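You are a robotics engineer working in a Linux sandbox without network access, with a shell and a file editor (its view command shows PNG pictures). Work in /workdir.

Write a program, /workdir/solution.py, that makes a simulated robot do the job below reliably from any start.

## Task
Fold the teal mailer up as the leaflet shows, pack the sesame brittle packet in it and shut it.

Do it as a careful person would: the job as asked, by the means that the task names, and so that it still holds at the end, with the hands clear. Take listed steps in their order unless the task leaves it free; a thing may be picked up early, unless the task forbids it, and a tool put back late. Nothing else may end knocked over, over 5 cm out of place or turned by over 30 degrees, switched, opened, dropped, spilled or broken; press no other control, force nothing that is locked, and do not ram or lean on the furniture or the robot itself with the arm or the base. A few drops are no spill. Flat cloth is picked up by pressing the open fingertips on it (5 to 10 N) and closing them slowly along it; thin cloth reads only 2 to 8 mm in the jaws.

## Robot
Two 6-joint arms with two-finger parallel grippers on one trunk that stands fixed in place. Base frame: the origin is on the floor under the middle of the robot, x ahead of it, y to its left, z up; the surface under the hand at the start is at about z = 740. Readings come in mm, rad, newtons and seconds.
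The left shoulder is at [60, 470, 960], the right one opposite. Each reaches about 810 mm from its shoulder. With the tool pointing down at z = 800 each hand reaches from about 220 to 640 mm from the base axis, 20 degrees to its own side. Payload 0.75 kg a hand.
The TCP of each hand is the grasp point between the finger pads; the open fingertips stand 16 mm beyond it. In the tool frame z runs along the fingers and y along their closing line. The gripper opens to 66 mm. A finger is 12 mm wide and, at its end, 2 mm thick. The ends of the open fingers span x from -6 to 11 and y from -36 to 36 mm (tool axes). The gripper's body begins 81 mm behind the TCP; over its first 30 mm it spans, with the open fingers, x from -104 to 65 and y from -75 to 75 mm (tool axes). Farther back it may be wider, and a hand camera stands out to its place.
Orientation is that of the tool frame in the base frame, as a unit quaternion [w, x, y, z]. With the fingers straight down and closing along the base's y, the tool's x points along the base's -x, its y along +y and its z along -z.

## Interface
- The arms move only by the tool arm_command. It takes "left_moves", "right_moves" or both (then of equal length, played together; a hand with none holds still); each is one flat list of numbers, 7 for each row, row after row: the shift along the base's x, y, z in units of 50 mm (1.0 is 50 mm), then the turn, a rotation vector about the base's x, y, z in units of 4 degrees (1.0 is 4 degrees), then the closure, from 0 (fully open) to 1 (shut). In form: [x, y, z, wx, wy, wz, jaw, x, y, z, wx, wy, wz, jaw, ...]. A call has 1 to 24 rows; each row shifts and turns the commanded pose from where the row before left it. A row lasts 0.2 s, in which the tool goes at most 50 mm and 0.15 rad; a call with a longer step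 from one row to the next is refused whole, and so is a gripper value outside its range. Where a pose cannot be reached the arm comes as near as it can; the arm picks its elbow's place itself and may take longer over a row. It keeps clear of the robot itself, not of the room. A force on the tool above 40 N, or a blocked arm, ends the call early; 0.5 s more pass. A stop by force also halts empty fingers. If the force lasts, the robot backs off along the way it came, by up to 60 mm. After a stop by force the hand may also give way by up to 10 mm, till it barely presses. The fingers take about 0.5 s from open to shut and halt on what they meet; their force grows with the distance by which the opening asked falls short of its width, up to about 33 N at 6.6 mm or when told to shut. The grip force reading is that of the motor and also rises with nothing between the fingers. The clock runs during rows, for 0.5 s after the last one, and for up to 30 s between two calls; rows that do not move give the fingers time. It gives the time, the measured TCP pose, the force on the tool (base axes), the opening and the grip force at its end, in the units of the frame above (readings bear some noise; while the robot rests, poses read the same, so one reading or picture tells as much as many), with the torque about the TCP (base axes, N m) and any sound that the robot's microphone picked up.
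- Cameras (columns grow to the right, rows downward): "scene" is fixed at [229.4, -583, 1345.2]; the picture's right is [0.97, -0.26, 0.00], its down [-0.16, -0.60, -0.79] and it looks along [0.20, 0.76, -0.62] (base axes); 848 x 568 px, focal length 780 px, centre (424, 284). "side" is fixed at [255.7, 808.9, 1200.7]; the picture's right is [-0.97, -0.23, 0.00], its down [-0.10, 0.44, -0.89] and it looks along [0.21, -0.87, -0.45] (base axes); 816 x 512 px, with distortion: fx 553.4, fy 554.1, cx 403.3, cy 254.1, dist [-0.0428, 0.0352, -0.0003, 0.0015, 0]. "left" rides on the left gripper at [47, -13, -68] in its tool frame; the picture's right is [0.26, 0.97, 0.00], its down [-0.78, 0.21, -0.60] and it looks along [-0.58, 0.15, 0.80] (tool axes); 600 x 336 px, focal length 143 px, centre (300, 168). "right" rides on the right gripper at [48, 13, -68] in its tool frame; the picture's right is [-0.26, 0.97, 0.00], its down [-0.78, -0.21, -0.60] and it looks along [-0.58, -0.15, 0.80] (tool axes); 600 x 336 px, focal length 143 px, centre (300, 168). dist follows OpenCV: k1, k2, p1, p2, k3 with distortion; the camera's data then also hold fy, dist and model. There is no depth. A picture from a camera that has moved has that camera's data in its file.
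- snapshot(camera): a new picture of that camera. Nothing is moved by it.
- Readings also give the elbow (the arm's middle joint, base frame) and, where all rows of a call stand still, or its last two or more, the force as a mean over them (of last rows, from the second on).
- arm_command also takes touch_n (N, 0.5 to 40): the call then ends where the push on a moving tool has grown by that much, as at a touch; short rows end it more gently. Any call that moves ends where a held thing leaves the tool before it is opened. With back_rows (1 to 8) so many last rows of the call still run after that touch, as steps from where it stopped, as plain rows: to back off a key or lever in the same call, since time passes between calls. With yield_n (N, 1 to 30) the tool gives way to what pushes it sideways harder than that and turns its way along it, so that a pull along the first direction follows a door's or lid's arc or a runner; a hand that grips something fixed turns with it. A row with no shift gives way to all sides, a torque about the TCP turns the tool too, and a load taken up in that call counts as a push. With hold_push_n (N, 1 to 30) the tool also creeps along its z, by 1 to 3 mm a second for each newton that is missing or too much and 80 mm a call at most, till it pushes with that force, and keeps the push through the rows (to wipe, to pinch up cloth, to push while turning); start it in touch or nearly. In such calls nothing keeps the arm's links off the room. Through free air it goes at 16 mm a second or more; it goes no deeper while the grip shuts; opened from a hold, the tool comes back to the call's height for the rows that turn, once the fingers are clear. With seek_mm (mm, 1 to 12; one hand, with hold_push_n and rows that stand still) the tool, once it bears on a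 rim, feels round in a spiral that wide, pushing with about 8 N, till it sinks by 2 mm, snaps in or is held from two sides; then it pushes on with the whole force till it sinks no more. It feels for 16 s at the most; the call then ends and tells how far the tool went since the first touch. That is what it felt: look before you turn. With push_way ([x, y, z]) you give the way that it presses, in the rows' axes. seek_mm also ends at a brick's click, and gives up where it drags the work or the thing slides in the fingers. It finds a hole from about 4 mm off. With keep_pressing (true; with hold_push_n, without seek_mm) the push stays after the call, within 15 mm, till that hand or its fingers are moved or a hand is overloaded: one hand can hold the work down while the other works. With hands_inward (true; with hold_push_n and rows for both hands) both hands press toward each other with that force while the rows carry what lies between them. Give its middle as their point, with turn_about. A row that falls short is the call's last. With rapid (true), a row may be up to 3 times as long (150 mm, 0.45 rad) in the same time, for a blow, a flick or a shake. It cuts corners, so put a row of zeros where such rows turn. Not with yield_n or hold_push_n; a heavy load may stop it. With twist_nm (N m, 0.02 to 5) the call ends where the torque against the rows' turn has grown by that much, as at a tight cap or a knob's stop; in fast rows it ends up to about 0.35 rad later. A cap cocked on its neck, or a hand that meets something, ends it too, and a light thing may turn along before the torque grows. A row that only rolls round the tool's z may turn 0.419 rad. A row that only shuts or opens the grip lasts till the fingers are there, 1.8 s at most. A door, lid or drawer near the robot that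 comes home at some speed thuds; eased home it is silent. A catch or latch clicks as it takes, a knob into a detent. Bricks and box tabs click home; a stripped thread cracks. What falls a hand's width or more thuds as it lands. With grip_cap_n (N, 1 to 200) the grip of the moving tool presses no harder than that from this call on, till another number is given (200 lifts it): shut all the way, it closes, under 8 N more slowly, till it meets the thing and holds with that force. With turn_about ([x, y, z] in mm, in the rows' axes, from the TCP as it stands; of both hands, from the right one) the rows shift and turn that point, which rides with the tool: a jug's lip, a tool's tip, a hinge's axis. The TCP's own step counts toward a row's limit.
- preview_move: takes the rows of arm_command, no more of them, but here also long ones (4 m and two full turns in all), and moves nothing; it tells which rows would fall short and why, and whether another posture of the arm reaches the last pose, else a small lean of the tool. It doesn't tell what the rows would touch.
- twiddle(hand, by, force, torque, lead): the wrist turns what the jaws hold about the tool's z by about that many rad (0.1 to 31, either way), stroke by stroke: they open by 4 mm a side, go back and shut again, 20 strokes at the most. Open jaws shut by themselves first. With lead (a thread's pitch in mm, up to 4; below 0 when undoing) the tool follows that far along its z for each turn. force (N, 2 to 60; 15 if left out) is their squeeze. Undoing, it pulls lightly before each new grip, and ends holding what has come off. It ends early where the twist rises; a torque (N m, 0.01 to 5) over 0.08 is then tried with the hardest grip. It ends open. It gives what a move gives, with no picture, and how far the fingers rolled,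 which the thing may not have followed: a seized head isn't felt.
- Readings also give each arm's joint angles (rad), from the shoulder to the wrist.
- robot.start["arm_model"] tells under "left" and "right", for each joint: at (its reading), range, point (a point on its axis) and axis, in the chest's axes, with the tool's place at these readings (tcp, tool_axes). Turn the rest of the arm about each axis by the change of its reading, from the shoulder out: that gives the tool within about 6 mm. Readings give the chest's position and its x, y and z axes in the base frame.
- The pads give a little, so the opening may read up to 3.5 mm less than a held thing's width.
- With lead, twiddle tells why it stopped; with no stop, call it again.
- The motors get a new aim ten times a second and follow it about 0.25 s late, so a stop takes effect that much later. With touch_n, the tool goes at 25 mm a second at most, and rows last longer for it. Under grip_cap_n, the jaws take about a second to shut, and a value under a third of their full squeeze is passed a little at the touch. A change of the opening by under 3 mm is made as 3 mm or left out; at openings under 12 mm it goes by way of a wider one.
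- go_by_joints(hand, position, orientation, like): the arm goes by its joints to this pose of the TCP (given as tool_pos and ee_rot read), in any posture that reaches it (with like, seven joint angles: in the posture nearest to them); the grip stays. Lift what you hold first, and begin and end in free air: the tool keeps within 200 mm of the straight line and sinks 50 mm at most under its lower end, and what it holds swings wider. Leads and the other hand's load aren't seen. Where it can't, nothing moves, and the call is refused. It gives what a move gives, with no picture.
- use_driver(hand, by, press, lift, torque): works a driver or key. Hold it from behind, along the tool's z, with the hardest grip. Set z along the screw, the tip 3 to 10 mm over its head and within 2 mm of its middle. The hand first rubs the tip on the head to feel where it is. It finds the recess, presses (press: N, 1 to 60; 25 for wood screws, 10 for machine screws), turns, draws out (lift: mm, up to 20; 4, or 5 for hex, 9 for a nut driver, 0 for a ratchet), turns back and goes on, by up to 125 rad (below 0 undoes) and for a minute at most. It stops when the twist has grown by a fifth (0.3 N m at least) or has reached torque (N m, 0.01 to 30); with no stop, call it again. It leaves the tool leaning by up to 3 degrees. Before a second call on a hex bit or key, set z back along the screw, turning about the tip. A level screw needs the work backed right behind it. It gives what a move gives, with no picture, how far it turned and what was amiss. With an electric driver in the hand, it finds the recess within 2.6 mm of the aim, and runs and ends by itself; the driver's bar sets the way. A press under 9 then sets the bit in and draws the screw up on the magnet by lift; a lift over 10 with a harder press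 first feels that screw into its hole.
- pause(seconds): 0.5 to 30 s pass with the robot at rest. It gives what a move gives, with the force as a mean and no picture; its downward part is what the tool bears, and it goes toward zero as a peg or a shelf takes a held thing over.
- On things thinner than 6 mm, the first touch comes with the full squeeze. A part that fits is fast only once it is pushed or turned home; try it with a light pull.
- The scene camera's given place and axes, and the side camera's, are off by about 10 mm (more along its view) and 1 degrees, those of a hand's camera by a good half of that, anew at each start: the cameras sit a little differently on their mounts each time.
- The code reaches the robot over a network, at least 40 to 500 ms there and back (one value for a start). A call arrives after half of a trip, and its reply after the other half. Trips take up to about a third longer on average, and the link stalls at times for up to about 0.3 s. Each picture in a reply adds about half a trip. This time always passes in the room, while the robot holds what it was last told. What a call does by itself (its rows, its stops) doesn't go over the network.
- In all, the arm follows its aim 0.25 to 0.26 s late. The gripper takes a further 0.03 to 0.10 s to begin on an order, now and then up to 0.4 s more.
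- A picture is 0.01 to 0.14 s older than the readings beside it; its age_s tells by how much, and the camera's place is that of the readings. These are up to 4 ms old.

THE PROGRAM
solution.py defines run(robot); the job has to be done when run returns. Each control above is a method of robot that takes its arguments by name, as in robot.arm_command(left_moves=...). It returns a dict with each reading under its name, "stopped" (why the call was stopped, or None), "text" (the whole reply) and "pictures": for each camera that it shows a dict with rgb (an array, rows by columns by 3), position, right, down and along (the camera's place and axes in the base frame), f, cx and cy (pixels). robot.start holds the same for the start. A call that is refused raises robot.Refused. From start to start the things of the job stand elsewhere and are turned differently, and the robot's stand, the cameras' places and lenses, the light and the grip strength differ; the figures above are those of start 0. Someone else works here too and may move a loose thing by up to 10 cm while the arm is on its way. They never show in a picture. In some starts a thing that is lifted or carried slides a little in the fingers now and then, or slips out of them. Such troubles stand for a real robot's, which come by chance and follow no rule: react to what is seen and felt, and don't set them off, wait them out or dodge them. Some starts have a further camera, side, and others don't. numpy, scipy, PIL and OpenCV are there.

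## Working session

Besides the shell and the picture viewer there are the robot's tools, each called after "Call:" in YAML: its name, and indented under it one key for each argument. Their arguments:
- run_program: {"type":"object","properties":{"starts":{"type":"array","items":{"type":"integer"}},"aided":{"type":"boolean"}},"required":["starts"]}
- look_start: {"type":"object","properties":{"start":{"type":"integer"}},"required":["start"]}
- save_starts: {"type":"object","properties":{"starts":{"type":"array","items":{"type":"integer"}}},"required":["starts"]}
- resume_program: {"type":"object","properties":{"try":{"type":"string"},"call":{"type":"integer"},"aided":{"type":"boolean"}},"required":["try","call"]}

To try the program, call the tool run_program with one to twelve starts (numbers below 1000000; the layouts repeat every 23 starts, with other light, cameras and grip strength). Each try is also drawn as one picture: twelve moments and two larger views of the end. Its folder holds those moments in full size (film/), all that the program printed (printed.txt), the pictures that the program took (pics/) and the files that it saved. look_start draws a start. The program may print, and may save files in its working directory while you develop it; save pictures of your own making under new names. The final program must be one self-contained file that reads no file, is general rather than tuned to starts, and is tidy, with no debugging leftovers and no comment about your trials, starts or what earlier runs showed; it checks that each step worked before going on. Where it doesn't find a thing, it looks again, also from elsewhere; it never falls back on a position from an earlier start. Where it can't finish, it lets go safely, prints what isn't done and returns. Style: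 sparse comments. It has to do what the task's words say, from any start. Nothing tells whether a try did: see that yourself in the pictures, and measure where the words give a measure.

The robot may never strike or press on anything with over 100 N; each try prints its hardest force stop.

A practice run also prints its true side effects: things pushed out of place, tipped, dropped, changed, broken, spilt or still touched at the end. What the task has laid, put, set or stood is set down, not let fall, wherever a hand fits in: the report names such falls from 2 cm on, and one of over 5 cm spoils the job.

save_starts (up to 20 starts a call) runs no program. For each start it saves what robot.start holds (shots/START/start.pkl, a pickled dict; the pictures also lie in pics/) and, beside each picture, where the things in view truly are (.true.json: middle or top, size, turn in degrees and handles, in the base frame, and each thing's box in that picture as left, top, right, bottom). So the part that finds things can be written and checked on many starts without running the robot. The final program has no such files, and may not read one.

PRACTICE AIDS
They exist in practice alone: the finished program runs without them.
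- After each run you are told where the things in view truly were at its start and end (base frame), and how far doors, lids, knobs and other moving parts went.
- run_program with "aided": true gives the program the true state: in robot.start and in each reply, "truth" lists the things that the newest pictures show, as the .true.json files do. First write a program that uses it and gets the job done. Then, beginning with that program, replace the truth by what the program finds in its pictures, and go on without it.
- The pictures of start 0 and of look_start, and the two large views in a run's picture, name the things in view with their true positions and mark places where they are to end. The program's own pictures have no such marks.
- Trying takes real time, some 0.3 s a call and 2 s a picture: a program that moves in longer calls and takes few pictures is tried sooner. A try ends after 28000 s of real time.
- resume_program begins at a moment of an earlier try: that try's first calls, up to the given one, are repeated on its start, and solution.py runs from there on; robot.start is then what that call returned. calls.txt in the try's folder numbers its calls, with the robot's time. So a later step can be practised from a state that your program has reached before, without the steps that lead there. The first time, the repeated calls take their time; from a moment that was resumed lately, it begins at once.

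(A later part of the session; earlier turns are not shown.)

Call:
run_program:
  starts: [5,9,0,2,12,16,7,10]
  aided: true

```text
start 5: the program ran to its end; ended at 517 s after 327 calls; force stops 0; side effects: gift mailer front is still touched; picture: runs/061_start5/film.png
truly, at the start (base frame, mm): teal mailer middle [327.0, 259.0, 741.0], turned -131.0 degrees; sesame brittle packet middle [347.0, -37.0, 753.0], turned 8.0 degrees; teal mailer inside top [330.0, 257.0, 743.0], turned -131.0 degrees; teal mailer right back ear middle [318.0, 127.0, 741.0], turned to 0.0 degrees (shut 90.0, open 0.0); teal mailer right inner wall middle [215.0, 129.0, 741.0], turned to 0.0 degrees (shut 90.0, open 0.0); teal mailer right lid wing middle [388.0, 84.0, 741.0], turned to 0.0 degrees (shut 90.0, open 0.0); teal mailer right wall top middle [234.0, 151.0, 741.0], turned to 0.0 degrees (shut 90.0, open 0.0); teal mailer right outer wall middle [254.0, 174.0, 741.0], turned to -0.0 degrees (shut 90.0, open 0.0); teal mailer left front ear middle [335.0, 391.0, 741.0], turned to -0.0 degrees (shut 90.0, open 0.0); holder bar middle [385.0, 521.0, 750.0], turned -180.0 degrees; teal mailer left wall top middle [419.0, 367.0, 741.0], turned to 0.0 degrees (shut 90.0, open 0.0); teal mailer left outer wall middle [400.0, 345.0, 741.0], turned to -0.0 degrees (shut 90.0, open 0.0); teal mailer left inner wall middle [438.0, 390.0, 741.0], turned to 0.0 degrees (shut 90.0, open 0.0); teal mailer back wall middle [388.0, 207.0, 741.0], turned to -0.0 degrees (shut 90.0, open 0.0); teal mailer lid middle [448.0, 156.0, 741.0], turned to -0.0 degrees (shut 90.0, open 0.0); teal mailer right front ear middle [198.0, 230.0, 741.0], turned to -0.0 degrees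 (shut 90.0, open 0.0)
truly, at the end (base frame, mm): teal mailer middle [379.0, 117.0, 742.0], turned -89.0 degrees; sesame brittle packet middle [514.0, -109.0, 753.0], turned 36.0 degrees; teal mailer inside top [383.0, 117.0, 743.0], turned -89.0 degrees; teal mailer front wall middle [325.0, 116.0, 768.0], turned to 89.8 degrees (shut 90.0, open 0.0); teal mailer right front ear middle [350.0, 35.0, 767.0], turned to 90.8 degrees (shut 90.0, open 0.0); teal mailer right back ear middle [410.0, 34.0, 766.0], turned to 86.8 degrees (shut 90.0, open 0.0); teal mailer right outer wall middle [381.0, 5.0, 742.0], turned to 0.4 degrees (shut 90.0, open 0.0); teal mailer left lid wing middle [453.0, 212.0, 843.0], turned to 0.0 degrees (shut 90.0, open 0.0); teal mailer back wall middle [433.0, 118.0, 768.0], turned to 91.5 degrees (shut 90.0, open 0.0); teal mailer right wall top middle [381.0, -25.0, 742.0], turned to 0.9 degrees (shut 90.0, open 0.0); teal mailer left front ear middle [348.0, 199.0, 767.0], turned to 90.7 degrees (shut 90.0, open 0.0); teal mailer left back ear middle [408.0, 200.0, 766.0], turned to 88.8 degrees (shut 90.0, open 0.0); teal mailer right inner wall middle [382.0, -55.0, 743.0], turned to 0.0 degrees (shut 90.0, open 0.0); teal mailer lid middle [454.0, 118.0, 842.0], turned to -26.5 degrees (shut 90.0, open 0.0); teal mailer left wall top middle [377.0, 259.0, 742.0], turned to 0.1 degrees (shut 90.0, open 0.0); teal mailer left outer wall middle [378.0, 230.0, 742.0], turned to 0.0 degrees (shut 90.0, open 0.0)
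truly, parts that move: teal mailer right back ear turns from 90 (shut) to 0 (open) degrees: 0 at the start, -62.4 to 150.4 on the way, 86.8 at the end; teal mailer right inner wall turns from 90 (shut) to 0 (open) degrees: 0 at the start, 0 to 0.2 on the way, 0 at the end; teal mailer right lid wing turns from 90 (shut) to 0 (open) degrees: 0 at the start, 0 to 0.1 on the way, 0 at the end; teal mailer right wall top turns from 90 (shut) to 0 (open) degrees: 0 at the start, -0.2 to 2.1 on the way, 0.9 at the end; teal mailer right outer wall turns from 90 (shut) to 0 (open) degrees: -0 at the start, -0.2 to 3.5 on the way, 0.4 at the end; teal mailer left front ear turns from 90 (shut) to 0 (open) degrees: -0 at the start, -10.8 to 156.6 on the way, 90.7 at the end; teal mailer left wall top turns from 90 (shut) to 0 (open) degrees: 0 at the start, -0.3 to 1.1 on the way, 0.1 at the end; teal mailer left outer wall turns from 90 (shut) to 0 (open) degrees: -0 at the start, -0.1 to 2.7 on the way, 0 at the end

start 9: the program ran to its end; ended at 828 s after 526 calls; force stops 0; side effects: none; picture: runs/061_start9/film.png
truly, at the start (base frame, mm): teal mailer middle [422.0, 189.0, 741.0], turned -93.0 degrees; sesame brittle packet middle [542.0, 5.0, 753.0], turned 164.0 degrees; teal mailer inside top [426.0, 189.0, 743.0], turned -93.0 degrees; cartridge stopper middle [375.0, -635.0, 771.0], turned 90.0 degrees; spout stand middle [375.0, -675.0, 753.0], turned -90.0 degrees; teal mailer left inner wall middle [432.0, 360.0, 742.0], turned to -0.0 degrees (shut 90.0, open 0.0); teal mailer left wall top middle [431.0, 331.0, 742.0], turned to -0.0 degrees (shut 90.0, open 0.0); teal mailer left front ear middle [349.0, 299.0, 742.0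], turned to -0.0 degrees (shut 90.0, open 0.0); holder bar middle [435.0, 471.0, 750.0], turned -180.0 degrees; teal mailer left outer wall middle [429.0, 301.0, 742.0], turned to -0.0 degrees (shut 90.0, open 0.0); holder bar middle [435.0, 523.0, 750.0], turned -180.0 degrees; water filter base middle [504.0, -490.0, 769.0], turned -90.0 degrees; teal mailer left back ear middle [508.0, 290.0, 741.0], turned to 0.0 degrees (shut 90.0, open 0.0); teal mailer front wall middle [342.0, 193.0, 742.0], turned to 0.0 degrees (shut 90.0, open 0.0); teal mailer back wall middle [503.0, 184.0, 741.0], turned to -0.0 degrees (shut 90.0, open 0.0); teal mailer left lid wing middle [588.0, 273.0, 741.0], turned to 0.0 degrees (shut 90.0, open 0.0)
truly, at the end (base frame, mm): teal mailer middle [373.0, -28.0, 741.0], turned -15.0 degrees; teal mailer inside top [375.0, -25.0, 743.0], turned -15.0 degrees; teal mailer lid middle [374.0, -28.0, 792.0], turned to 91.5 degrees (shut 90.0, open 0.0); teal mailer front wall middle [360.0, -81.0, 768.0], turned to 89.4 degrees (shut 90.0, open 0.0); teal mailer tuck flap middle [361.0, -78.0, 767.0], turned to 88.0 degrees (shut 90.0, open 0.0); teal mailer right wall top middle [454.0, -49.0, 795.0], turned to 81.1 degrees (shut 90.0, open 0.0); teal mailer left wall top middle [293.0, -8.0, 795.0], turned to 81.7 degrees (shut 90.0, open 0.0); teal mailer left lid wing middle [302.0, -9.0, 773.0], turned to 91.0 degrees (shut 90.0, open 0.0); teal mailer right inner wall middle [450.0, -48.0, 770.0], turned to 98.0 degrees (shut 90.0, open 0.0); teal mailer left front ear middle [286.0, -37.0, 767.0], turned to 89.5 degrees (shut 90.0, open 0.0); teal mailer back wall middle [387.0, 23.0, 768.0], turned to 91.0 degrees (shut 90.0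, open 0.0); teal mailer left inner wall middle [297.0, -9.0, 769.0], turned to 97.4 degrees (shut 90.0, open 0.0); teal mailer right outer wall middle [457.0, -50.0, 768.0], turned to 89.5 degrees (shut 90.0, open 0.0); teal mailer left outer wall middle [290.0, -7.0, 768.0], turned to 89.5 degrees (shut 90.0, open 0.0); teal mailer left back ear middle [301.0, 21.0, 766.0], turned to 89.5 degrees (shut 90.0, open 0.0); filter lever middle [336.0, -260.0, 749.0], turned -120.0 degrees
truly, parts that move: teal mailer left inner wall turns from 90 (shut) to 0 (open) degrees: -0 at the start, -0 to 108.5 on the way, 97.4 at the end; teal mailer left wall top turns from 90 (shut) to 0 (open) degrees: -0 at the start, -0 to 97.5 on the way, 81.7 at the end; teal mailer left front ear turns from 90 (shut) to 0 (open) degrees: -0 at the start, -9.4 to 153.8 on the way, 89.5 at the end; teal mailer left outer wall turns from 90 (shut) to 0 (open) degrees: -0 at the start, -0.1 to 90.5 on the way, 89.5 at the end; teal mailer left back ear turns from 90 (shut) to 0 (open) degrees: 0 at the start, -27.8 to 153.7 on the way, 89.5 at the end; teal mailer front wall turns from 90 (shut) to 0 (open) degrees: 0 at the start, 0 to 139.2 on the way, 89.4 at the end; teal mailer back wall turns from 90 (shut) to 0 (open) degrees: -0 at the start, -0.8 to 148.1 on the way, 91 at the end; teal mailer left lid wing turns from 90 (shut) to 0 (open) degrees: 0 at the start, 0 to 157.5 on the way, 91 at the end

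start 0: the program ran to its end; ended at 800 s after 456 calls; force stops 0; side effects: none; picture: runs/061_start0/film.png
truly, at the start (base frame, mm): teal mailer middle [397.0, 117.0, 741.0], turned -4.0 degrees; sesame brittle packet middle [501.0, -177.0, 753.0], turned 75.0 degrees; teal mailer inside top [397.0, 121.0, 743.0], turned -4.0 degrees; teal mailer back wall middle [403.0, 198.0, 741.0], turned to -0.0 degrees (shut 90.0, open 0.0); teal mailer left back ear middle [297.0, 204.0, 741.0], turned to 0.0 degrees (shut 90.0, open 0.0); teal mailer left lid wing middle [316.0, 284.0, 741.0], turned to 0.0 degrees (shut 90.0, open 0.0); teal mailer lid middle [409.0, 276.0, 741.0], turned to -0.0 degrees (shut 90.0, open 0.0); teal mailer left outer wall middle [285.0, 126.0, 741.0], turned to -0.0 degrees (shut 90.0, open 0.0); teal mailer left wall top middle [255.0, 128.0, 741.0], turned to -0.0 degrees (shut 90.0, open 0.0); teal mailer tuck flap middle [415.0, 351.0, 741.0], turned to -0.0 degrees (shut 90.0, open 0.0); teal mailer right lid wing middle [502.0, 270.0, 741.0], turned to 0.0 degrees (shut 90.0, open 0.0); teal mailer left inner wall middle [226.0, 130.0, 741.0], turned to -0.0 degrees (shut 90.0, open 0.0); teal mailer right back ear middle [509.0, 188.0, 741.0], turned to 0.0 degrees (shut 90.0, open 0.0); teal mailer left front ear middle [285.0, 46.0, 741.0], turned to -0.0 degrees (shut 90.0, open 0.0); teal mailer front wall middle [391.0, 37.0, 741.0], turned to 0.0 degrees (shut 90.0, open 0.0); teal mailer right outer wall middle [509.0, 109.0, 741.0], turned to -0.0 degrees (shut 90.0, open 0.0)
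truly, at the end (base frame, mm): teal mailer middle [360.0, 0.0, 741.0], turned -94.0 degrees; sesame brittle packet middle [536.0, -190.0, 753.0], turned 45.0 degrees; teal mailer inside top [364.0, 0.0, 743.0], turned -94.0 degrees; teal mailer right wall top middle [355.0, -82.0, 795.0], turned to 82.6 degrees (shut 90.0, open 0.0); teal mailer front wall middle [306.0, 4.0, 768.0], turned to 89.7 degrees (shut 90.0, open 0.0); teal mailer left lid wing middle [444.0, 74.0, 846.0], turned to 75.2 degrees (shut 90.0, open 0.0); teal mailer right inner wall middle [355.0, -78.0, 769.0], turned to 96.6 degrees (shut 90.0, open 0.0); teal mailer right outer wall middle [354.0, -85.0, 768.0], turned to 89.5 degrees (shut 90.0, open 0.0); teal mailer right lid wing middle [433.0, -79.0, 846.0], turned to 90.2 degrees (shut 90.0, open 0.0); teal mailer right back ear middle [385.0, -84.0, 767.0], turned to 89.5 degrees (shut 90.0, open 0.0); teal mailer left wall top middle [366.0, 83.0, 795.0], turned to 82.0 degrees (shut 90.0, open 0.0); teal mailer tuck flap middle [482.0, -8.0, 893.0], turned to 56.7 degrees (shut 90.0, open 0.0); teal mailer lid middle [451.0, -6.0, 832.0], turned to -42.9 degrees (shut 90.0, open 0.0); teal mailer back wall middle [414.0, -3.0, 768.0], turned to 89.2 degrees (shut 90.0, open 0.0); teal mailer left inner wall middle [365.0, 79.0, 769.0], turned to 97.2 degrees (shut 90.0, open 0.0); teal mailer left outer wall middle [366.0, 86.0, 768.0], turned to 89.5 degrees (shut 90.0, open 0.0)
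truly, parts that move: teal mailer back wall turns from 90 (shut) to 0 (open) degrees: -0 at the start, -0.5 to 160.5 on the way, 89.2 at the end; teal mailer left back ear turns from 90 (shut) to 0 (open) degrees: 0 at the start, -72.6 to 150.2 on the way, 89.5 at the end; teal mailer left lid wing turns from 90 (shut) to 0 (open) degrees: 0 at the start, 0 to 162.2 on the way, 75.2 at the end; teal mailer lid turns from 90 (shut) to 0 (open) degrees: -0 at the start, -75.6 to 21 on the way, -42.9 at the end; teal mailer left outer wall turns from 90 (shut) to 0 (open) degrees: -0 at the start, -0 to 90.5 on the way, 89.5 at the end; teal mailer left wall top turns from 90 (shut) to 0 (open) degrees: -0 at the start, -0.1 to 99.2 on the way, 82 at the end; teal mailer tuck flap turns from 90 (shut) to 0 (open) degrees: -0 at the start, -4.4 to 100.5 on the way, 56.7 at the end; teal mailer right lid wing turns from 90 (shut) to 0 (open) degrees: 0 at the start, 0 to 155.7 on the way, 90.2 at the end

start 2: the program ran to its end; ended at 912 s after 503 calls; force stops 0; side effects: none; picture: runs/061_start2/film.png
truly, at the start (base frame, mm): teal mailer middle [410.0, 189.0, 741.0], turned 6.0 degrees; sesame brittle packet middle [400.0, -60.0, 753.0], turned -159.0 degrees; teal mailer inside top [409.0, 193.0, 743.0], turned 6.0 degrees; teal mailer right lid wing middle [486.0, 358.0, 741.0], turned to 0.0 degrees (shut 90.0, open 0.0); holder bar middle [435.0, 471.0, 750.0], turned -180.0 degrees; teal mailer lid middle [393.0, 347.0, 741.0], turned to -0.0 degrees (shut 90.0, open 0.0); teal mailer tuck flap middle [385.0, 422.0, 741.0], turned to -0.0 degrees (shut 90.0, open 0.0); holder bar middle [435.0, 523.0, 750.0], turned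 -180.0 degrees; teal mailer back wall middle [401.0, 269.0, 741.0], turned to -0.0 degrees (shut 90.0, open 0.0); teal mailer right back ear middle [507.0, 278.0, 741.0], turned to 0.0 degrees (shut 90.0, open 0.0); teal mailer left front ear middle [312.0, 99.0, 741.0], turned to -0.0 degrees (shut 90.0, open 0.0); teal mailer left lid wing middle [300.0, 339.0, 741.0], turned to 0.0 degrees (shut 90.0, open 0.0); teal mailer left back ear middle [296.0, 257.0, 741.0], turned to 0.0 degrees (shut 90.0, open 0.0); teal mailer right outer wall middle [522.0, 200.0, 741.0], turned to -0.0 degrees (shut 90.0, open 0.0); teal mailer front wall middle [418.0, 109.0, 741.0], turned to 0.0 degrees (shut 90.0, open 0.0); teal mailer right wall top middle [551.0, 203.0, 741.0], turned to 0.0 degrees (shut 90.0, open 0.0)
truly, at the end (base frame, mm): teal mailer middle [367.0, -28.0, 741.0], turned -13.0 degrees; teal mailer inside top [368.0, -24.0, 743.0], turned -13.0 degrees; teal mailer lid middle [367.0, -28.0, 792.0], turned to 91.5 degrees (shut 90.0, open 0.0); teal mailer front wall middle [355.0, -81.0, 768.0], turned to 89.4 degrees (shut 90.0, open 0.0); teal mailer tuck flap middle [355.0, -78.0, 767.0], turned to 88.0 degrees (shut 90.0, open 0.0); teal mailer right wall top middle [447.0, -46.0, 795.0], turned to 81.1 degrees (shut 90.0, open 0.0); teal mailer left wall top middle [286.0, -10.0, 795.0], turned to 81.2 degrees (shut 90.0, open 0.0); teal mailer back wall middle [378.0, 24.0, 768.0], turned to 91.0 degrees (shut 90.0, open 0.0); teal mailer right inner wall middle [444.0, -46.0, 770.0], turned to 98.0 degrees (shut 90.0, open 0.0); teal mailer left lid wing middle [294.0, -11.0, 773.0], turned to 90.8 degrees (shut 90.0, open 0.0); teal mailer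 left front ear middle [279.0, -40.0, 767.0], turned to 89.5 degrees (shut 90.0, open 0.0); teal mailer right outer wall middle [451.0, -47.0, 768.0], turned to 89.5 degrees (shut 90.0, open 0.0); teal mailer left inner wall middle [290.0, -11.0, 770.0], turned to 97.9 degrees (shut 90.0, open 0.0); teal mailer left outer wall middle [283.0, -9.0, 768.0], turned to 89.5 degrees (shut 90.0, open 0.0); filter lever middle [336.0, -259.0, 749.0], turned -120.0 degrees; carbon cartridge middle [445.0, -265.0, 776.0], turned 90.0 degrees
truly, parts that move: teal mailer right lid wing turns from 90 (shut) to 0 (open) degrees: 0 at the start, 0 to 159.7 on the way, 92.7 at the end; teal mailer lid turns from 90 (shut) to 0 (open) degrees: -0 at the start, -74.5 to 91.5 on the way, 91.5 at the end; teal mailer tuck flap turns from 90 (shut) to 0 (open) degrees: -0 at the start, -4.4 to 122.8 on the way, 88 at the end; teal mailer back wall turns from 90 (shut) to 0 (open) degrees: -0 at the start, -0.9 to 160.8 on the way, 91 at the end; teal mailer right back ear turns from 90 (shut) to 0 (open) degrees: 0 at the start, -73.4 to 149.5 on the way, 89.5 at the end; teal mailer left front ear turns from 90 (shut) to 0 (open) degrees: -0 at the start, -6.7 to 153.3 on the way, 89.5 at the end; teal mailer left lid wing turns from 90 (shut) to 0 (open) degrees: 0 at the start, 0 to 156.6 on the way, 90.8 at the end; teal mailer left back ear turns from 90 (shut) to 0 (open) degrees: 0 at the start, -73.4 to 150.8 on the way, 89.5 at the end

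start 12: the program ran to its end; ended at 1066 s after 560 calls; force stops 0; side effects: none; picture: runs/061_start12/film.png
truly, at the start (base frame, mm): teal mailer middle [452.0, 176.0, 741.0], turned 150.0 degrees; sesame brittle packet middle [508.0, -90.0, 753.0], turned -131.0 degrees; teal mailer inside top [450.0, 172.0, 743.0], turned 150.0 degrees; teal mailer right outer wall middle [354.0, 231.0, 741.0], turned to -0.0 degrees (shut 90.0, open 0.0); teal mailer right wall top middle [328.0, 246.0, 741.0], turned to 0.0 degrees (shut 90.0, open 0.0); teal mailer tuck flap middle [335.0, -28.0, 741.0], turned to -0.0 degrees (shut 90.0, open 0.0); teal mailer right inner wall middle [303.0, 261.0, 741.0], turned to 0.0 degrees (shut 90.0, open 0.0); teal mailer right back ear middle [320.0, 159.0, 741.0], turned to 0.0 degrees (shut 90.0, open 0.0); teal mailer right front ear middle [399.0, 297.0, 741.0], turned to -0.0 degrees (shut 90.0, open 0.0); filter lever middle [336.0, -210.0, 749.0], turned -120.0 degrees; teal mailer lid middle [373.0, 37.0, 741.0], turned to -0.0 degrees (shut 90.0, open 0.0); teal mailer back wall middle [412.0, 106.0, 741.0], turned to -0.0 degrees (shut 90.0, open 0.0); teal mailer front wall middle [491.0, 245.0, 741.0], turned to 0.0 degrees (shut 90.0, open 0.0); teal mailer right lid wing middle [291.0, 83.0, 741.0], turned to 0.0 degrees (shut 90.0, open 0.0); carbon cartridge middle [445.0, -215.0, 776.0], turned 90.0 degrees; teal mailer left lid wing middle [453.0, -10.0, 741.0], turned to 0.0 degrees (shut 90.0, open 0.0)
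truly, at the end (base frame, mm): teal mailer middle [364.0, -1.0, 741.0], turned -14.0 degrees; teal mailer inside top [365.0, 3.0, 743.0], turned -14.0 degrees; teal mailer lid middle [365.0, 0.0, 792.0], turned to 91.5 degrees (shut 90.0, open 0.0); teal mailer front wall middle [351.0, -53.0, 768.0], turned to 89.4 degrees (shut 90.0, open 0.0); teal mailer tuck flap middle [352.0, -50.0, 767.0], turned to 88.0 degrees (shut 90.0, open 0.0); teal mailer right wall top middle [445.0, -21.0, 795.0], turned to 83.6 degrees (shut 90.0, open 0.0); teal mailer left wall top middle [284.0, 19.0, 795.0], turned to 81.9 degrees (shut 90.0, open 0.0); teal mailer back wall middle [377.0, 51.0, 768.0], turned to 91.0 degrees (shut 90.0, open 0.0); teal mailer left lid wing middle [292.0, 18.0, 773.0], turned to 90.2 degrees (shut 90.0, open 0.0); teal mailer left front ear middle [277.0, -10.0, 767.0], turned to 89.5 degrees (shut 90.0, open 0.0); teal mailer right inner wall middle [441.0, -20.0, 769.0], turned to 95.6 degrees (shut 90.0, open 0.0); teal mailer left inner wall middle [288.0, 19.0, 769.0], turned to 97.3 degrees (shut 90.0, open 0.0); teal mailer right outer wall middle [448.0, -21.0, 768.0], turned to 89.5 degrees (shut 90.0, open 0.0); teal mailer left outer wall middle [281.0, 20.0, 768.0], turned to 89.5 degrees (shut 90.0, open 0.0); filter lever middle [336.0, -210.0, 749.0], turned -120.0 degrees; carbon cartridge middle [445.0, -215.0, 776.0], turned 90.0 degrees
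truly, parts that move: teal mailer right outer wall turns from 90 (shut) to 0 (open) degrees: -0 at the start, -0.2 to 90.5 on the way, 89.5 at the end; teal mailer right wall top turns from 90 (shut) to 0 (open) degrees: 0 at the start, -0.1 to 99.3 on the way, 83.6 at the end; teal mailer tuck flap turns from 90 (shut) to 0 (open) degrees: -0 at the start, -4.5 to 121.3 on the way, 88 at the end; teal mailer right inner wall turns from 90 (shut) to 0 (open) degrees: 0 at the start, 0 to 109.3 on the way, 95.6 at the end; teal mailer right back ear turns from 90 (shut) to 0 (open) degrees: 0 at the start, -71.6 to 150.9 on the way, 89.5 at the end; teal mailer right front ear turns from 90 (shut) to 0 (open) degrees: -0 at the start, -8.3 to 155.3 on the way, 89.5 at the end; teal mailer lid turns from 90 (shut) to 0 (open) degrees: -0 at the start, -72.5 to 91.5 on the way, 91.5 at the end; teal mailer back wall turns from 90 (shut) to 0 (open) degrees: -0 at the start, -0.4 to 160.2 on the way, 91 at the end

start 16: the program ran to its end; ended at 786 s after 492 calls; force stops 0; side effects: none; picture: runs/061_start16/film.png
truly, at the start (base frame, mm): teal mailer middle [353.0, 103.0, 741.0], turned -119.0 degrees; sesame brittle packet middle [472.0, -147.0, 753.0], turned 6.0 degrees; teal mailer inside top [356.0, 101.0, 743.0], turned -119.0 degrees; teal mailer left outer wall middle [408.0, 201.0, 741.0], turned to -0.0 degrees (shut 90.0, open 0.0); teal mailer left front ear middle [336.0, 234.0, 741.0], turned to -0.0 degrees (shut 90.0, open 0.0); teal mailer left wall top middle [422.0, 227.0, 741.0], turned to 0.0 degrees (shut 90.0, open 0.0); teal mailer left inner wall middle [437.0, 253.0, 741.0], turned to 0.0 degrees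 (shut 90.0, open 0.0); teal mailer front wall middle [283.0, 142.0, 741.0], turned to 0.0 degrees (shut 90.0, open 0.0); holder bar middle [385.0, 321.0, 750.0], turned -180.0 degrees; teal mailer left back ear middle [473.0, 157.0, 741.0], turned to 0.0 degrees (shut 90.0, open 0.0); teal mailer back wall middle [423.0, 63.0, 741.0], turned to -0.0 degrees (shut 90.0, open 0.0); holder bar middle [385.0, 373.0, 750.0], turned -180.0 degrees; teal mailer left lid wing middle [538.0, 106.0, 741.0], turned to 0.0 degrees (shut 90.0, open 0.0); teal mailer right front ear middle [232.0, 50.0, 741.0], turned to -0.0 degrees (shut 90.0, open 0.0); teal mailer right outer wall middle [297.0, 5.0, 741.0], turned to -0.0 degrees (shut 90.0, open 0.0); teal mailer right inner wall middle [268.0, -47.0, 741.0], turned to 0.0 degrees (shut 90.0, open 0.0)
truly, at the end (base frame, mm): teal mailer inside top [372.0, -21.0, 743.0], turned -15.0 degrees; teal mailer lid middle [371.0, -24.0, 792.0], turned to 91.5 degrees (shut 90.0, open 0.0); teal mailer front wall middle [357.0, -77.0, 768.0], turned to 89.4 degrees (shut 90.0, open 0.0); teal mailer tuck flap middle [358.0, -74.0, 767.0], turned to 88.0 degrees (shut 90.0, open 0.0); teal mailer right wall top middle [451.0, -46.0, 795.0], turned to 82.8 degrees (shut 90.0, open 0.0); teal mailer left wall top middle [291.0, -4.0, 795.0], turned to 81.7 degrees (shut 90.0, open 0.0); teal mailer back wall middle [385.0, 27.0, 768.0], turned to 91.0 degrees (shut 90.0, open 0.0); teal mailer right inner wall middle [447.0, -45.0, 769.0], turned to 96.4 degrees (shut 90.0, open 0.0); teal mailer left lid wing middle [299.0, -6.0, 773.0], turned to 91.0 degrees (shut 90.0, open 0.0); teal mailer left front ear middle [283.0, -34.0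, 767.0], turned to 89.5 degrees (shut 90.0, open 0.0); teal mailer right outer wall middle [454.0, -46.0, 768.0], turned to 89.5 degrees (shut 90.0, open 0.0); teal mailer left inner wall middle [295.0, -5.0, 769.0], turned to 97.4 degrees (shut 90.0, open 0.0); teal mailer left outer wall middle [288.0, -3.0, 768.0], turned to 89.5 degrees (shut 90.0, open 0.0); holder bar middle [385.0, 321.0, 750.0], turned -180.0 degrees; holder bar middle [385.0, 373.0, 750.0], turned -180.0 degrees; leaflet middle [717.0, 0.0, 873.0], turned -97.0 degrees
truly, parts that move: teal mailer left outer wall turns from 90 (shut) to 0 (open) degrees: -0 at the start, -0 to 90.5 on the way, 89.5 at the end; teal mailer left front ear turns from 90 (shut) to 0 (open) degrees: -0 at the start, -9.1 to 156.3 on the way, 89.5 at the end; teal mailer left wall top turns from 90 (shut) to 0 (open) degrees: 0 at the start, -0.1 to 99.2 on the way, 81.7 at the end; teal mailer left inner wall turns from 90 (shut) to 0 (open) degrees: 0 at the start, 0 to 109.1 on the way, 97.4 at the end; teal mailer front wall turns from 90 (shut) to 0 (open) degrees: 0 at the start, 0 to 139.1 on the way, 89.4 at the end; teal mailer left back ear turns from 90 (shut) to 0 (open) degrees: 0 at the start, -68.3 to 152.4 on the way, 89.5 at the end; teal mailer back wall turns from 90 (shut) to 0 (open) degrees: -0 at the start, -0.6 to 159.3 on the way, 91 at the end; teal mailer left lid wing turns from 90 (shut) to 0 (open) degrees: 0 at the start, 0 to 159.2 on the way, 91 at the end

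start 7: the program ran to its end; ended at 782 s after 496 calls; force stops 0; side effects: none; picture: runs/061_start7/film.png
truly, at the start (base frame, mm): teal mailer middle [390.0, 191.0, 741.0], turned -28.0 degrees; sesame brittle packet middle [411.0, -64.0, 753.0], turned 131.0 degrees; teal mailer inside top [392.0, 195.0, 743.0], turned -28.0 degrees; holder bar middle [435.0, 471.0, 750.0], turned -180.0 degrees; teal mailer left lid wing middle [381.0, 377.0, 741.0], turned to 0.0 degrees (shut 90.0, open 0.0); holder bar middle [435.0, 523.0, 750.0], turned -180.0 degrees; teal mailer tuck flap middle [499.0, 399.0, 741.0], turned to -0.0 degrees (shut 90.0, open 0.0); teal mailer lid middle [464.0, 333.0, 741.0], turned to -0.0 degrees (shut 90.0, open 0.0); teal mailer left back ear middle [333.0, 311.0, 741.0], turned to 0.0 degrees (shut 90.0, open 0.0); teal mailer back wall middle [427.0, 263.0, 741.0], turned to -0.0 degrees (shut 90.0, open 0.0); teal mailer right lid wing middle [547.0, 290.0, 741.0], turned to 0.0 degrees (shut 90.0, open 0.0); teal mailer front wall middle [353.0, 120.0, 741.0], turned to 0.0 degrees (shut 90.0, open 0.0); teal mailer left outer wall middle [290.0, 244.0, 741.0], turned to -0.0 degrees (shut 90.0, open 0.0); teal mailer left wall top middle [264.0, 258.0, 741.0], turned to -0.0 degrees (shut 90.0, open 0.0); teal mailer right front ear middle [447.0, 72.0, 741.0], turned to -0.0 degrees (shut 90.0, open 0.0); teal mailer left front ear middle [259.0, 171.0, 741.0], turned to -0.0 degrees (shut 90.0, open 0.0)
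truly, at the end (base frame, mm): teal mailer middle [366.0, -28.0, 741.0], turned -16.0 degrees; teal mailer inside top [367.0, -24.0, 743.0], turned -16.0 degrees; teal mailer lid middle [366.0, -28.0, 792.0], turned to 91.5 degrees (shut 90.0, open 0.0); teal mailer front wall middle [351.0, -80.0, 768.0], turned to 89.4 degrees (shut 90.0, open 0.0); teal mailer tuck flap middle [352.0, -78.0, 767.0], turned to 88.0 degrees (shut 90.0, open 0.0); teal mailer right wall top middle [445.0, -51.0, 795.0], turned to 83.5 degrees (shut 90.0, open 0.0); teal mailer left wall top middle [286.0, -6.0, 795.0], turned to 82.9 degrees (shut 90.0, open 0.0); teal mailer right lid wing middle [437.0, -48.0, 773.0], turned to 91.4 degrees (shut 90.0, open 0.0); teal mailer right front ear middle [437.0, -80.0, 767.0], turned to 89.5 degrees (shut 90.0, open 0.0); teal mailer back wall middle [380.0, 23.0, 768.0], turned to 91.0 degrees (shut 90.0, open 0.0); teal mailer right inner wall middle [442.0, -50.0, 769.0], turned to 95.7 degrees (shut 90.0, open 0.0); teal mailer left lid wing middle [295.0, -8.0, 773.0], turned to 91.3 degrees (shut 90.0, open 0.0); teal mailer left front ear middle [278.0, -35.0, 767.0], turned to 89.5 degrees (shut 90.0, open 0.0); teal mailer right outer wall middle [448.0, -52.0, 768.0], turned to 89.5 degrees (shut 90.0, open 0.0); teal mailer left inner wall middle [290.0, -7.0, 769.0], turned to 96.2 degrees (shut 90.0, open 0.0); teal mailer left outer wall middle [283.0, -5.0, 768.0], turned to 89.5 degrees (shut 90.0, open 0.0)
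truly, parts that move: teal mailer left lid wing turns from 90 (shut) to 0 (open) degrees: 0 at the start, 0 to 157.9 on the way, 91.3 at the end; teal mailer tuck flap turns from 90 (shut) to 0 (open) degrees: -0 at the start, -3.9 to 123.8 on the way, 88 at the end; teal mailer lid turns from 90 (shut) to 0 (open) degrees: -0 at the start, -74.8 to 91.5 on the way, 91.5 at the end; teal mailer left back ear turns from 90 (shut) to 0 (open) degrees: 0 at the start, -42.8 to 155 on the way, 89.5 at the end; teal mailer back wall turns from 90 (shut) to 0 (open) degrees: -0 at the start, -0.8 to 151.9 on the way, 91 at the end; teal mailer right lid wing turns from 90 (shut) to 0 (open) degrees: 0 at the start, 0 to 158.2 on the way, 91.4 at the end; teal mailer front wall turns from 90 (shut) to 0 (open) degrees: 0 at the start, 0 to 140.2 on the way, 89.4 at the end; teal mailer left outer wall turns from 90 (shut) to 0 (open) degrees: -0 at the start, -0 to 90.5 on the way, 89.5 at the end

start 10: the program ran to its end; ended at 918 s after 501 calls; force stops 0; side effects: none; picture: runs/061_start10/film.png
truly, at the start (base frame, mm): teal mailer middle [290.0, 134.0, 741.0], turned -70.0 degrees; sesame brittle packet middle [488.0, -62.0, 753.0], turned -145.0 degrees; teal mailer inside top [294.0, 135.0, 743.0], turned -70.0 degrees; teal mailer left back ear middle [329.0, 261.0, 741.0], turned to 0.0 degrees (shut 90.0, open 0.0); teal mailer left lid wing middle [409.0, 277.0, 741.0], turned to 0.0 degrees (shut 90.0, open 0.0); teal mailer right front ear middle [252.0, 7.0, 741.0], turned to -0.0 degrees (shut 90.0, open 0.0); teal mailer right wall top middle [339.0, 0.0, 741.0], turned to 0.0 degrees (shut 90.0, open 0.0); teal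 mailer right inner wall middle [349.0, -27.0, 741.0], turned to 0.0 degrees (shut 90.0, open 0.0); teal mailer right outer wall middle [329.0, 28.0, 741.0], turned to -0.0 degrees (shut 90.0, open 0.0); teal mailer left outer wall middle [252.0, 240.0, 741.0], turned to -0.0 degrees (shut 90.0, open 0.0); teal mailer back wall middle [366.0, 161.0, 741.0], turned to -0.0 degrees (shut 90.0, open 0.0); teal mailer left wall top middle [242.0, 268.0, 741.0], turned to 0.0 degrees (shut 90.0, open 0.0); teal mailer lid middle [440.0, 188.0, 741.0], turned to -0.0 degrees (shut 90.0, open 0.0); teal mailer left inner wall middle [232.0, 295.0, 741.0], turned to 0.0 degrees (shut 90.0, open 0.0); teal mailer right back ear middle [401.0, 61.0, 741.0], turned to 0.0 degrees (shut 90.0, open 0.0); teal mailer front wall middle [215.0, 107.0, 741.0], turned to 0.0 degrees (shut 90.0, open 0.0)
truly, at the end (base frame, mm): teal mailer middle [368.0, -38.0, 741.0], turned -11.0 degrees; teal mailer inside top [369.0, -34.0, 743.0], turned -11.0 degrees; teal mailer lid middle [368.0, -37.0, 792.0], turned to 91.5 degrees (shut 90.0, open 0.0); teal mailer front wall middle [358.0, -91.0, 768.0], turned to 89.4 degrees (shut 90.0, open 0.0); teal mailer tuck flap middle [358.0, -88.0, 767.0], turned to 88.0 degrees (shut 90.0, open 0.0); teal mailer right wall top middle [449.0, -54.0, 795.0], turned to 82.3 degrees (shut 90.0, open 0.0); teal mailer left wall top middle [287.0, -22.0, 795.0], turned to 82.3 degrees (shut 90.0, open 0.0); teal mailer right lid wing middle [441.0, -52.0, 773.0], turned to 91.0 degrees (shut 90.0, open 0.0); teal mailer back wall middle [378.0, 15.0, 768.0], turned to 91.0 degrees (shut 90.0, open 0.0); teal mailer left lid wing middle [295.0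, -23.0, 773.0], turned to 90.4 degrees (shut 90.0, open 0.0); teal mailer left front ear middle [281.0, -52.0, 767.0], turned to 89.5 degrees (shut 90.0, open 0.0); teal mailer right inner wall middle [445.0, -53.0, 769.0], turned to 96.8 degrees (shut 90.0, open 0.0); teal mailer left inner wall middle [291.0, -23.0, 769.0], turned to 96.8 degrees (shut 90.0, open 0.0); teal mailer right outer wall middle [452.0, -54.0, 768.0], turned to 89.5 degrees (shut 90.0, open 0.0); teal mailer left outer wall middle [284.0, -21.0, 768.0], turned to 89.5 degrees (shut 90.0, open 0.0); carbon cartridge middle [395.0, -265.0, 776.0], turned 90.0 degrees
truly, parts that move: teal mailer left back ear turns from 90 (shut) to 0 (open) degrees: 0 at the start, -59.3 to 151.6 on the way, 89.5 at the end; teal mailer left lid wing turns from 90 (shut) to 0 (open) degrees: 0 at the start, 0 to 160.4 on the way, 90.4 at the end; teal mailer right front ear turns from 90 (shut) to 0 (open) degrees: -0 at the start, -8.9 to 153.7 on the way, 89.5 at the end; teal mailer right wall top turns from 90 (shut) to 0 (open) degrees: 0 at the start, 0 to 99 on the way, 82.3 at the end; teal mailer right inner wall turns from 90 (shut) to 0 (open) degrees: 0 at the start, -0.1 to 109.5 on the way, 96.8 at the end; teal mailer right outer wall turns from 90 (shut) to 0 (open) degrees: -0 at the start, -0.2 to 90.5 on the way, 89.5 at the end; teal mailer left outer wall turns from 90 (shut) to 0 (open) degrees: -0 at the start, -0.1 to 90.5 on the way, 89.5 at the end; teal mailer back wall turns from 90 (shut) to 0 (open) degrees: -0 at the start, -0.7 to 156.5 on the way, 91 at the end
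```

```bash
cd /workdir; for R in runs/061*; do echo "#### $R"; grep -E "TROUBLE|>|LEFT|STOP|doubt|try [1-9]" $R/log.txt | cut -c1-210; done
```

```text
#### runs/061_start0
161 doubt ['left back ear']   0.78/486 @ 373 37 -34 err 5 5 0 !be--4
== 263 the left side wall locked try 1 cpu 26 
  > 272 ['heard: click, click']
== 305 the right side wall locked try 1 cpu 27 
  > 314 ['heard: click, click']
== 361 the left lid wing folded try 1 cpu 29 
399 doubt ['right wing']   0.77/299 @ 368 7 -92 err 7 3 1 !w+96
== 399 the left lid wing folded try 2 cpu 33 
424 doubt ['left wing']   0.71/260 @ 368 4 -93 err 7 2 1 !w-92
== 456 the left lid wing folded try 3 cpu 39 
STOP
#### runs/061_start10
== 261 the left side wall locked try 1 cpu 15 
  > 266 ['stopped in row 4 (left hand): the held thing left the tool; the commanded pose is now the measured one']
  > 273 ['heard: click, click']
== 306 the right side wall locked try 1 cpu 16 
  > 315 ['heard: click, click']
387 doubt ['right wing']   0.74/296 @ 363 6 -90 err -1 -2 0 
== 476 the lid shut try 1 cpu 29 
LEFT []
#### runs/061_start12
== 323 the left side wall locked try 1 cpu 22 
  > 332 ['heard: click, click']
== 365 the right side wall locked try 1 cpu 24 
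  > 374 ['heard: click, click']
446 doubt ['right wing']   0.81/316 @ 365 35 -89 err 4 0 0 !w+91
== 446 the right lid wing folded try 1 cpu 30 
== 535 the lid shut try 1 cpu 34 
560 doubt ['tuck']   0.84/289 @ 368 -1 -14 err 4 0 0 
LEFT []
#### runs/061_start16
== 263 the left side wall locked try 1 cpu 15 
  > 272 ['heard: click, click']
== 305 the right side wall locked try 1 cpu 17 
  > 314 ['heard: click, click']
== 467 the lid shut try 1 cpu 24 
492 doubt ['tuck']   0.70/258 @ 373 -25 -15 err 2 0 0 
LEFT []
#### runs/061_start2
165 doubt ['left back ear']   0.86/543 @ 365 32 -31 err 2 -3 0 
== 267 the left side wall locked try 1 cpu 27 
  > 276 ['heard: click, click']
== 310 the right side wall locked try 1 cpu 29 
  > 315 ['stopped in row 1 (right hand): the held thing left the tool; the commanded pose is now the measured one']
  > 322 ['heard: click, click']
369 doubt ['left wing']   0.82/262 @ 365 3 -89 err 3 -4 -1 
394 doubt ['right wing']   0.81/288 @ 363 5 -90 err 3 -5 -1 
== 478 the lid shut try 1 cpu 42 
503 doubt ['tuck']   0.75/296 @ 369 -33 -14 err 2 -5 -1 
LEFT []
#### runs/061_start5
282 doubt ['left outer', 'left top']   0.66/500 @ 378 118 -88 err -1 0 1 !t-41 !o-54 !i-7
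== 282 the left side wall locked try 1 cpu 25 
306 doubt ['left outer', 'left top']   0.66/503 @ 378 117 -89 err -1 0 0 !t-41 !o-54 !i-7
== 306 the left side wall locked try 2 cpu 30 
327 doubt ['left outer', 'left top']   0.66/501 @ 378 117 -89 err -1 0 0 !t-41 !o-54 !i-7
== 327 the left side wall locked try 3 cpu 35 
STOP
#### runs/061_start7
== 262 the left side wall locked try 1 cpu 16 
  > 266 ['stopped in row 9 (left hand): the held thing left the tool; the commanded pose is now the measured one']
  > 274 ['heard: click, click']
== 307 the right side wall locked try 1 cpu 17 
  > 311 ['stopped in row 9 (right hand): the held thing left the tool; the commanded pose is now the measured one']
  > 319 ['heard: click, click']
366 doubt ['left wing']   0.80/154 @ 365 3 -90 err 5 3 0 
== 471 the lid shut try 1 cpu 26 
496 doubt ['tuck']   0.83/259 @ 371 -26 -15 err 5 2 1 
LEFT []
#### runs/061_start9
== 294 the left side wall locked try 1 cpu 19 
  > 303 ['heard: click, click']
== 336 the right side wall locked try 1 cpu 21 
  > 345 ['heard: click, click']
392 doubt ['left wing']   0.84/195 @ 367 2 -90 err -2 2 1 !w-86
== 501 the lid shut try 1 cpu 30 
526 doubt ['tuck']   0.89/229 @ 372 -27 -14 err -1 1 1 
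LEFT []
```

```bash
cd /workdir && sed -n '/== 2[0-9]* the left side wall locked try 0/,/try 2/p' runs/061_start5/log.txt | cut -c1-170; echo; sed -n '/the left lid wing folded try 0/,$p' runs/061_start0/log.txt | cut -c1-150; echo; sed -n '/the left lid wing folded try 0/,/tuck flap/p' runs/061_start12/log.txt | cut -c1-150
```

```text
== 255 the left side wall locked try 0 cpu 20 
257 look  l 0.80/178 @ 380 118 -89 err 0 0 0 
259 look  l 0.81/157 @ 379 118 -89 err -1 0 0 
261 seated B=93 be-=92 [-82.    7.7  32.1] F [3 7 9] max 12 15
264 look be-=89 l 0.89/125 @ 379 118 -89 err 0 0 -1 
266 look  l 0.86/101 @ 379 118 -88 err 0 0 0 
268 landed  [-208.6  -11.3    3.3] F [0 3 3] max 4 16
269 edge  [-193.    -8.9    4.7] F [-3 -6  3] max 7 15
270 side 68  [-154.1   -9.2   53.9] F [-1 -2 -8] max 7 16
271 side released  [-202.9   -8.5   35.1] F [1 3 3] max 4 17
273 under  [-176.    -8.1    7.2] F [-4 -7  3] max 8 16
274 side 45  [-140.3   -7.5   65.2] F [-2 -1 -7] max 7 17
275 side 85  [-90.6  -8.4  92.3] F [-5 -8  0] max 9 15
276 top 150  [-46.7 -10.5  71.6] F [-7 -6  2] max 9 16
277 side free  [-150.6   -8.7   67.2] F [2 1 4] max 4 16
282 doubt ['left outer', 'left top']   0.66/500 @ 378 118 -88 err -1 0 1 !t-41 !o-54 !i-7
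282 inspect   0.87/557 @ 378 118 -88 err -1 0 1 !i-5
== 282 the left side wall locked try 1 cpu 25 
284 look  l 0.88/129 @ 378 118 -88 err -1 0 1 !i-5
286 look  l 0.84/110 @ 378 118 -88 err -1 0 1 !i-4
292 landed  [-209.   -15.3    0.9] F [-1  0  9] max 9 15
293 edge  [-196.6   -9.6    1.9] F [-11  -7   5] max 13 18
294 side 68  [-155.4   -8.2   55.1] F [-1 -1 -6] max 6 16
295 side released  [-206.1   -8.    34.5] F [2 2 5] max 5 18
297 under  [-179.7   -8.     5.4] F [-4 -6  5] max 8 16
298 side 45  [-139.4   -7.5   63.8] F [-1 -1 -8] max 7 16
299 side 85  [-90.8  -9.8  90.5] F [-7 -7  0] max 9 16
300 top 150  [-46.4 -11.   72.8] F [-7 -5  2] max 8 16
301 side free  [-149.6   -8.9   68.5] F [2 2 4] max 4 16
306 doubt ['left outer', 'left top']   0.66/503 @ 378 117 -89 err -1 0 0 !t-41 !o-54 !i-7
306 inspect   0.87/559 @ 378 117 -89 err -1 0 0 !i-5
== 306 the left side wall locked try 2 cpu 30 

== 319 the left lid wing folded try 0 cpu 27 
322 look  r 0.89/53 @ 386 40 -89 err 10 2 0 
324 look  r 0.69/56 @ 385 40 -89 err 9 2 0 
326 slid  [ 17.1 -53.3  39.4] F [-10   7  -5] max 6 13
331 inspect   0.81/327 @ 370 5 -90 err 8 3 0 
333 look  l 0.86/60 @ 370 5 -90 err 8 3 0 
335 look  l 0.79/35 @ 370 5 -90 err 8 3 0 
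337 clamped  tilt 1 [-36.4 -54.2  37.6] F [ 3  2 13] max 13 7
339 look  tilt 1 r 0.87/84 @ 370 5 -90 err 6 3 0 
341 look  tilt 1 r 0.89/89 @ 370 6 -90 err 6 4 0 
344 lid pinched lid=-8 T=1 tilt 1 [ 33.1  59.4 137.7] F [ 2 -3  2] max 14 4
346 lid held lid=5 [ 33.5  43.  134.8] F [-10   9   9] max 14 16
350 look  l 0.84/91 @ 370 6 -90 err 7 4 0 
352 look  l 0.85/76 @ 370 5 -90 err 7 3 0 
354 wing over 16.8 w-=158 [-43.3  36.7 122.5] F [-9 -6  1] max 10 9
357 wing free w-=74 [-150.4   38.9  184.6] F [ 6  9 -2] max 10 10
361 inspect   0.81/243 @ 371 3 -91 err 7 3 0 
== 361 the left lid wing folded try 1 cpu 29 
363 look  l 0.73/66 @ 371 3 -91 err 7 3 0 
365 look  l 0.78/48 @ 371 3 -91 err 7 3 0 
367 wing over 14.8 w-=162 [-43.1  37.5 123.5] F [-6 -5  2] max 8 8
370 wing free w-=75 [-151.6   38.9  186.9] F [ 6  8 -2] max 10 9
374 inspect   0.83/256 @ 371 3 -91 err 8 3 1 
== 374 the right lid wing folded try 0 cpu 29 
378 look lid=-5 l 0.79/63 @ 371 6 -91 err 8 6 1 
380 look  l 0.84/65 @ 371 5 -91 err 8 5 1 
383 lid pinched  [-31.9  59.5 140.8] F [1 5 9] max 9 7
385 lid held lid=5 [-32.6  41.8 140.2] F [10 10  8] max 16 6
388 look  r 0.84/97 @ 366 7 -91 err 4 5 1 
390 look  r 0.90/103 @ 365 6 -91 err 3 4 1 
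392 wing over 17.4 w+=156 [ 45.7  39.5 120.1] F [11 -8  1] max 9 13
395 wing free w+=90 [152.3  46.6 184.3] F [-7  8 -2] max 8 10
399 doubt ['right wing']   0.77/299 @ 368 7 -92 err 7 3 1 !w+96
399 inspect   0.77/299 @ 368 7 -92 err 7 3 1 !w+96
== 399 the left lid wing folded try 2 cpu 33 
403 look lid=-5 r 0.59/95 @ 370 6 -93 err 9 2 0 !w+95
405 look  r 0.84/113 @ 369 7 -93 err 8 3 0 !w-71
408 lid pinched  [ 32.5  60.5 137.4] F [-3  4  8] max 6 9
410 lid held lid=5 [ 34.1  43.4 136.8] F [-9  7  9] max 5 15
413 look  l 0.78/63 @ 367 4 -93 err 7 2 0 !w-71
415 look  l 0.76/47 @ 367 4 -93 err 7 2 0 !w-71
417 wing over 17.1 w-=159 [-42.1  36.9 123. ] F [-9 -9  1] max 12 9
420 wing free w-=75 [-151.8   38.3  186.5] F [ 6  9 -2] max 11 11
424 doubt ['left wing']   0.71/260 @ 368 4 -93 err 7 2 1 !w-92
424 inspect   0.72/265 @ 368 4 -93 err 7 2 1 !w-114
== 424 the tuck flap folded try 0 cpu 37 
428 look lid=-5 l 0.77/62 @ 368 6 -93 err 8 5 0 !w-114
430 look  l 0.77/72 @ 369 6 -93 err 9 5 0 !w-114
433 lid pinched  [-33.   59.  141.9] F [1 5 8] max 9 6
435 lid held lid=5 [-33.5  41.3 141.3] F [8 9 8] max 14 3
438 look lid=-12 r 0.59/85 @ 372 4 -94 err 12 3 -1 !w-114 !F86
440 look  r 0.61/61 @ 371 3 -93 err 11 2 0 !w-114
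442 clamped  [ -7.6 -57.5  28. ] F [-4  2 17] max 15 17
443 tuck pinched B=90 tilt 2 [-26.1  73.8 170.5] F [ -9 -10   1] max 13 17
444 tuck 65 B=88 lid=-21 T=21 [-25.8  95.8 161.3] F [13 14  0] max 19 16
445 tuck 50 lid=-33 T=45 [-25.9 115.1 149.6] F [ 9 11  0] max 14 17
446 tuck 35 lid=-48 T=70 [-25.9 133.6 130.2] F [5 5 7] max 9 16
447 tuck 20 lid=-63 T=89 [-26.  145.8 107.5] F [2 4 8] max 8 17
448 tuck 10 lid=-75 T=100 [-25.8 151.6  89.2] F [-6 -7  5] max 11 16
450 tuck free lid=-43 T=57 [-25.5 103.5 201.7] F [-1  0 -6] max 6 16
456 inspect   0.80/388 @ 371 3 -93 err 11 3 1 !B93 !lid-47
== 456 the left lid wing folded try 3 cpu 39 
STOP
END 456 [360.   0. -94.] {'B': 89, 'be-': 90, 'w-': 75, 'lid': -43, 'o-': 90, 't-': 82, 'T': 57, 'w+': 90, 'i-': 97, 'be+': 90, 'fe-': 90, 'F': 90, 'o

== 379 the left lid wing folded try 0 cpu 24 
382 look  r 0.90/70 @ 377 122 -87 err 5 -1 1 
384 look  r 0.63/58 @ 377 122 -87 err 5 -1 1 
386 slid  [ 12.4 -54.4  46. ] F [-11   6  -5] max 6 13
391 inspect   0.71/294 @ 367 36 -90 err 4 0 0 
393 look  l 0.90/53 @ 367 36 -90 err 4 0 0 
395 look  l 0.77/54 @ 367 36 -90 err 4 0 0 
397 clamped  [-37.3 -52.9  34. ] F [ 2  0 17] max 17 6
399 look  r 0.90/80 @ 367 36 -90 err 3 0 0 
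401 look  r 0.91/87 @ 367 36 -90 err 3 0 0 
404 lid pinched T=1 lid=-6 tilt 1 [ 32.   59.8 141.9] F [ 2 -2  3] max 18 3
406 lid held lid=6 [ 32.8  41.3 139.7] F [-12  11   7] max 19 18
410 look  l 0.88/101 @ 365 35 -90 err 3 0 0 
412 look  l 0.91/106 @ 366 34 -90 err 4 -1 0 
414 wing over 16.9 w-=156 [-45.2  37.  119.3] F [-9 -9  1] max 13 9
417 wing free w-=92 [-154.6   43.2  182.6] F [ 5  9 -2] max 10 7
421 inspect   0.87/300 @ 365 32 -89 err 4 -1 0 
== 421 the right lid wing folded try 0 cpu 26 
425 look lid=-4 l 0.76/90 @ 365 33 -90 err 5 0 -1 
427 look  l 0.88/91 @ 365 33 -89 err 5 0 0 
430 lid pinched  [-33.6  59.6 137.9] F [-2 -2  6] max 6 5
432 lid held lid=5 [-33.6  43.3 137.6] F [9 9 9] max 15 4
435 look  r 0.86/88 @ 363 34 -90 err 3 1 0 
437 look  r 0.87/83 @ 363 34 -89 err 3 1 1 
439 wing over 17.4 w+=157 [ 42.4  36.9 123.6] F [11 -9  0] max 14 13
442 wing free w+=74 [149.6  38.  187.3] F [-7  7 -1] max 11 10
446 doubt ['right wing']   0.81/316 @ 365 35 -89 err 4 0 0 !w+91
446 inspect   0.82/310 @ 365 36 -89 err 4 1 0 !w+65
== 446 the right lid wing folded try 1 cpu 30 
448 look  r 0.73/61 @ 365 36 -89 err 4 1 0 !w+68
450 look  r 0.78/58 @ 365 36 -89 err 4 0 0 !w+69
452 wing over 17.2 w+=158 [ 43.8  37.  123.3] F [11 -7  1] max 9 13
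455 wing free w+=94 [151.3  41.  188.4] F [-7  8 -2] max 8 10
459 inspect   0.82/325 @ 364 37 -89 err 4 1 0 
== 459 the tuck flap folded try 0 cpu 31 
```

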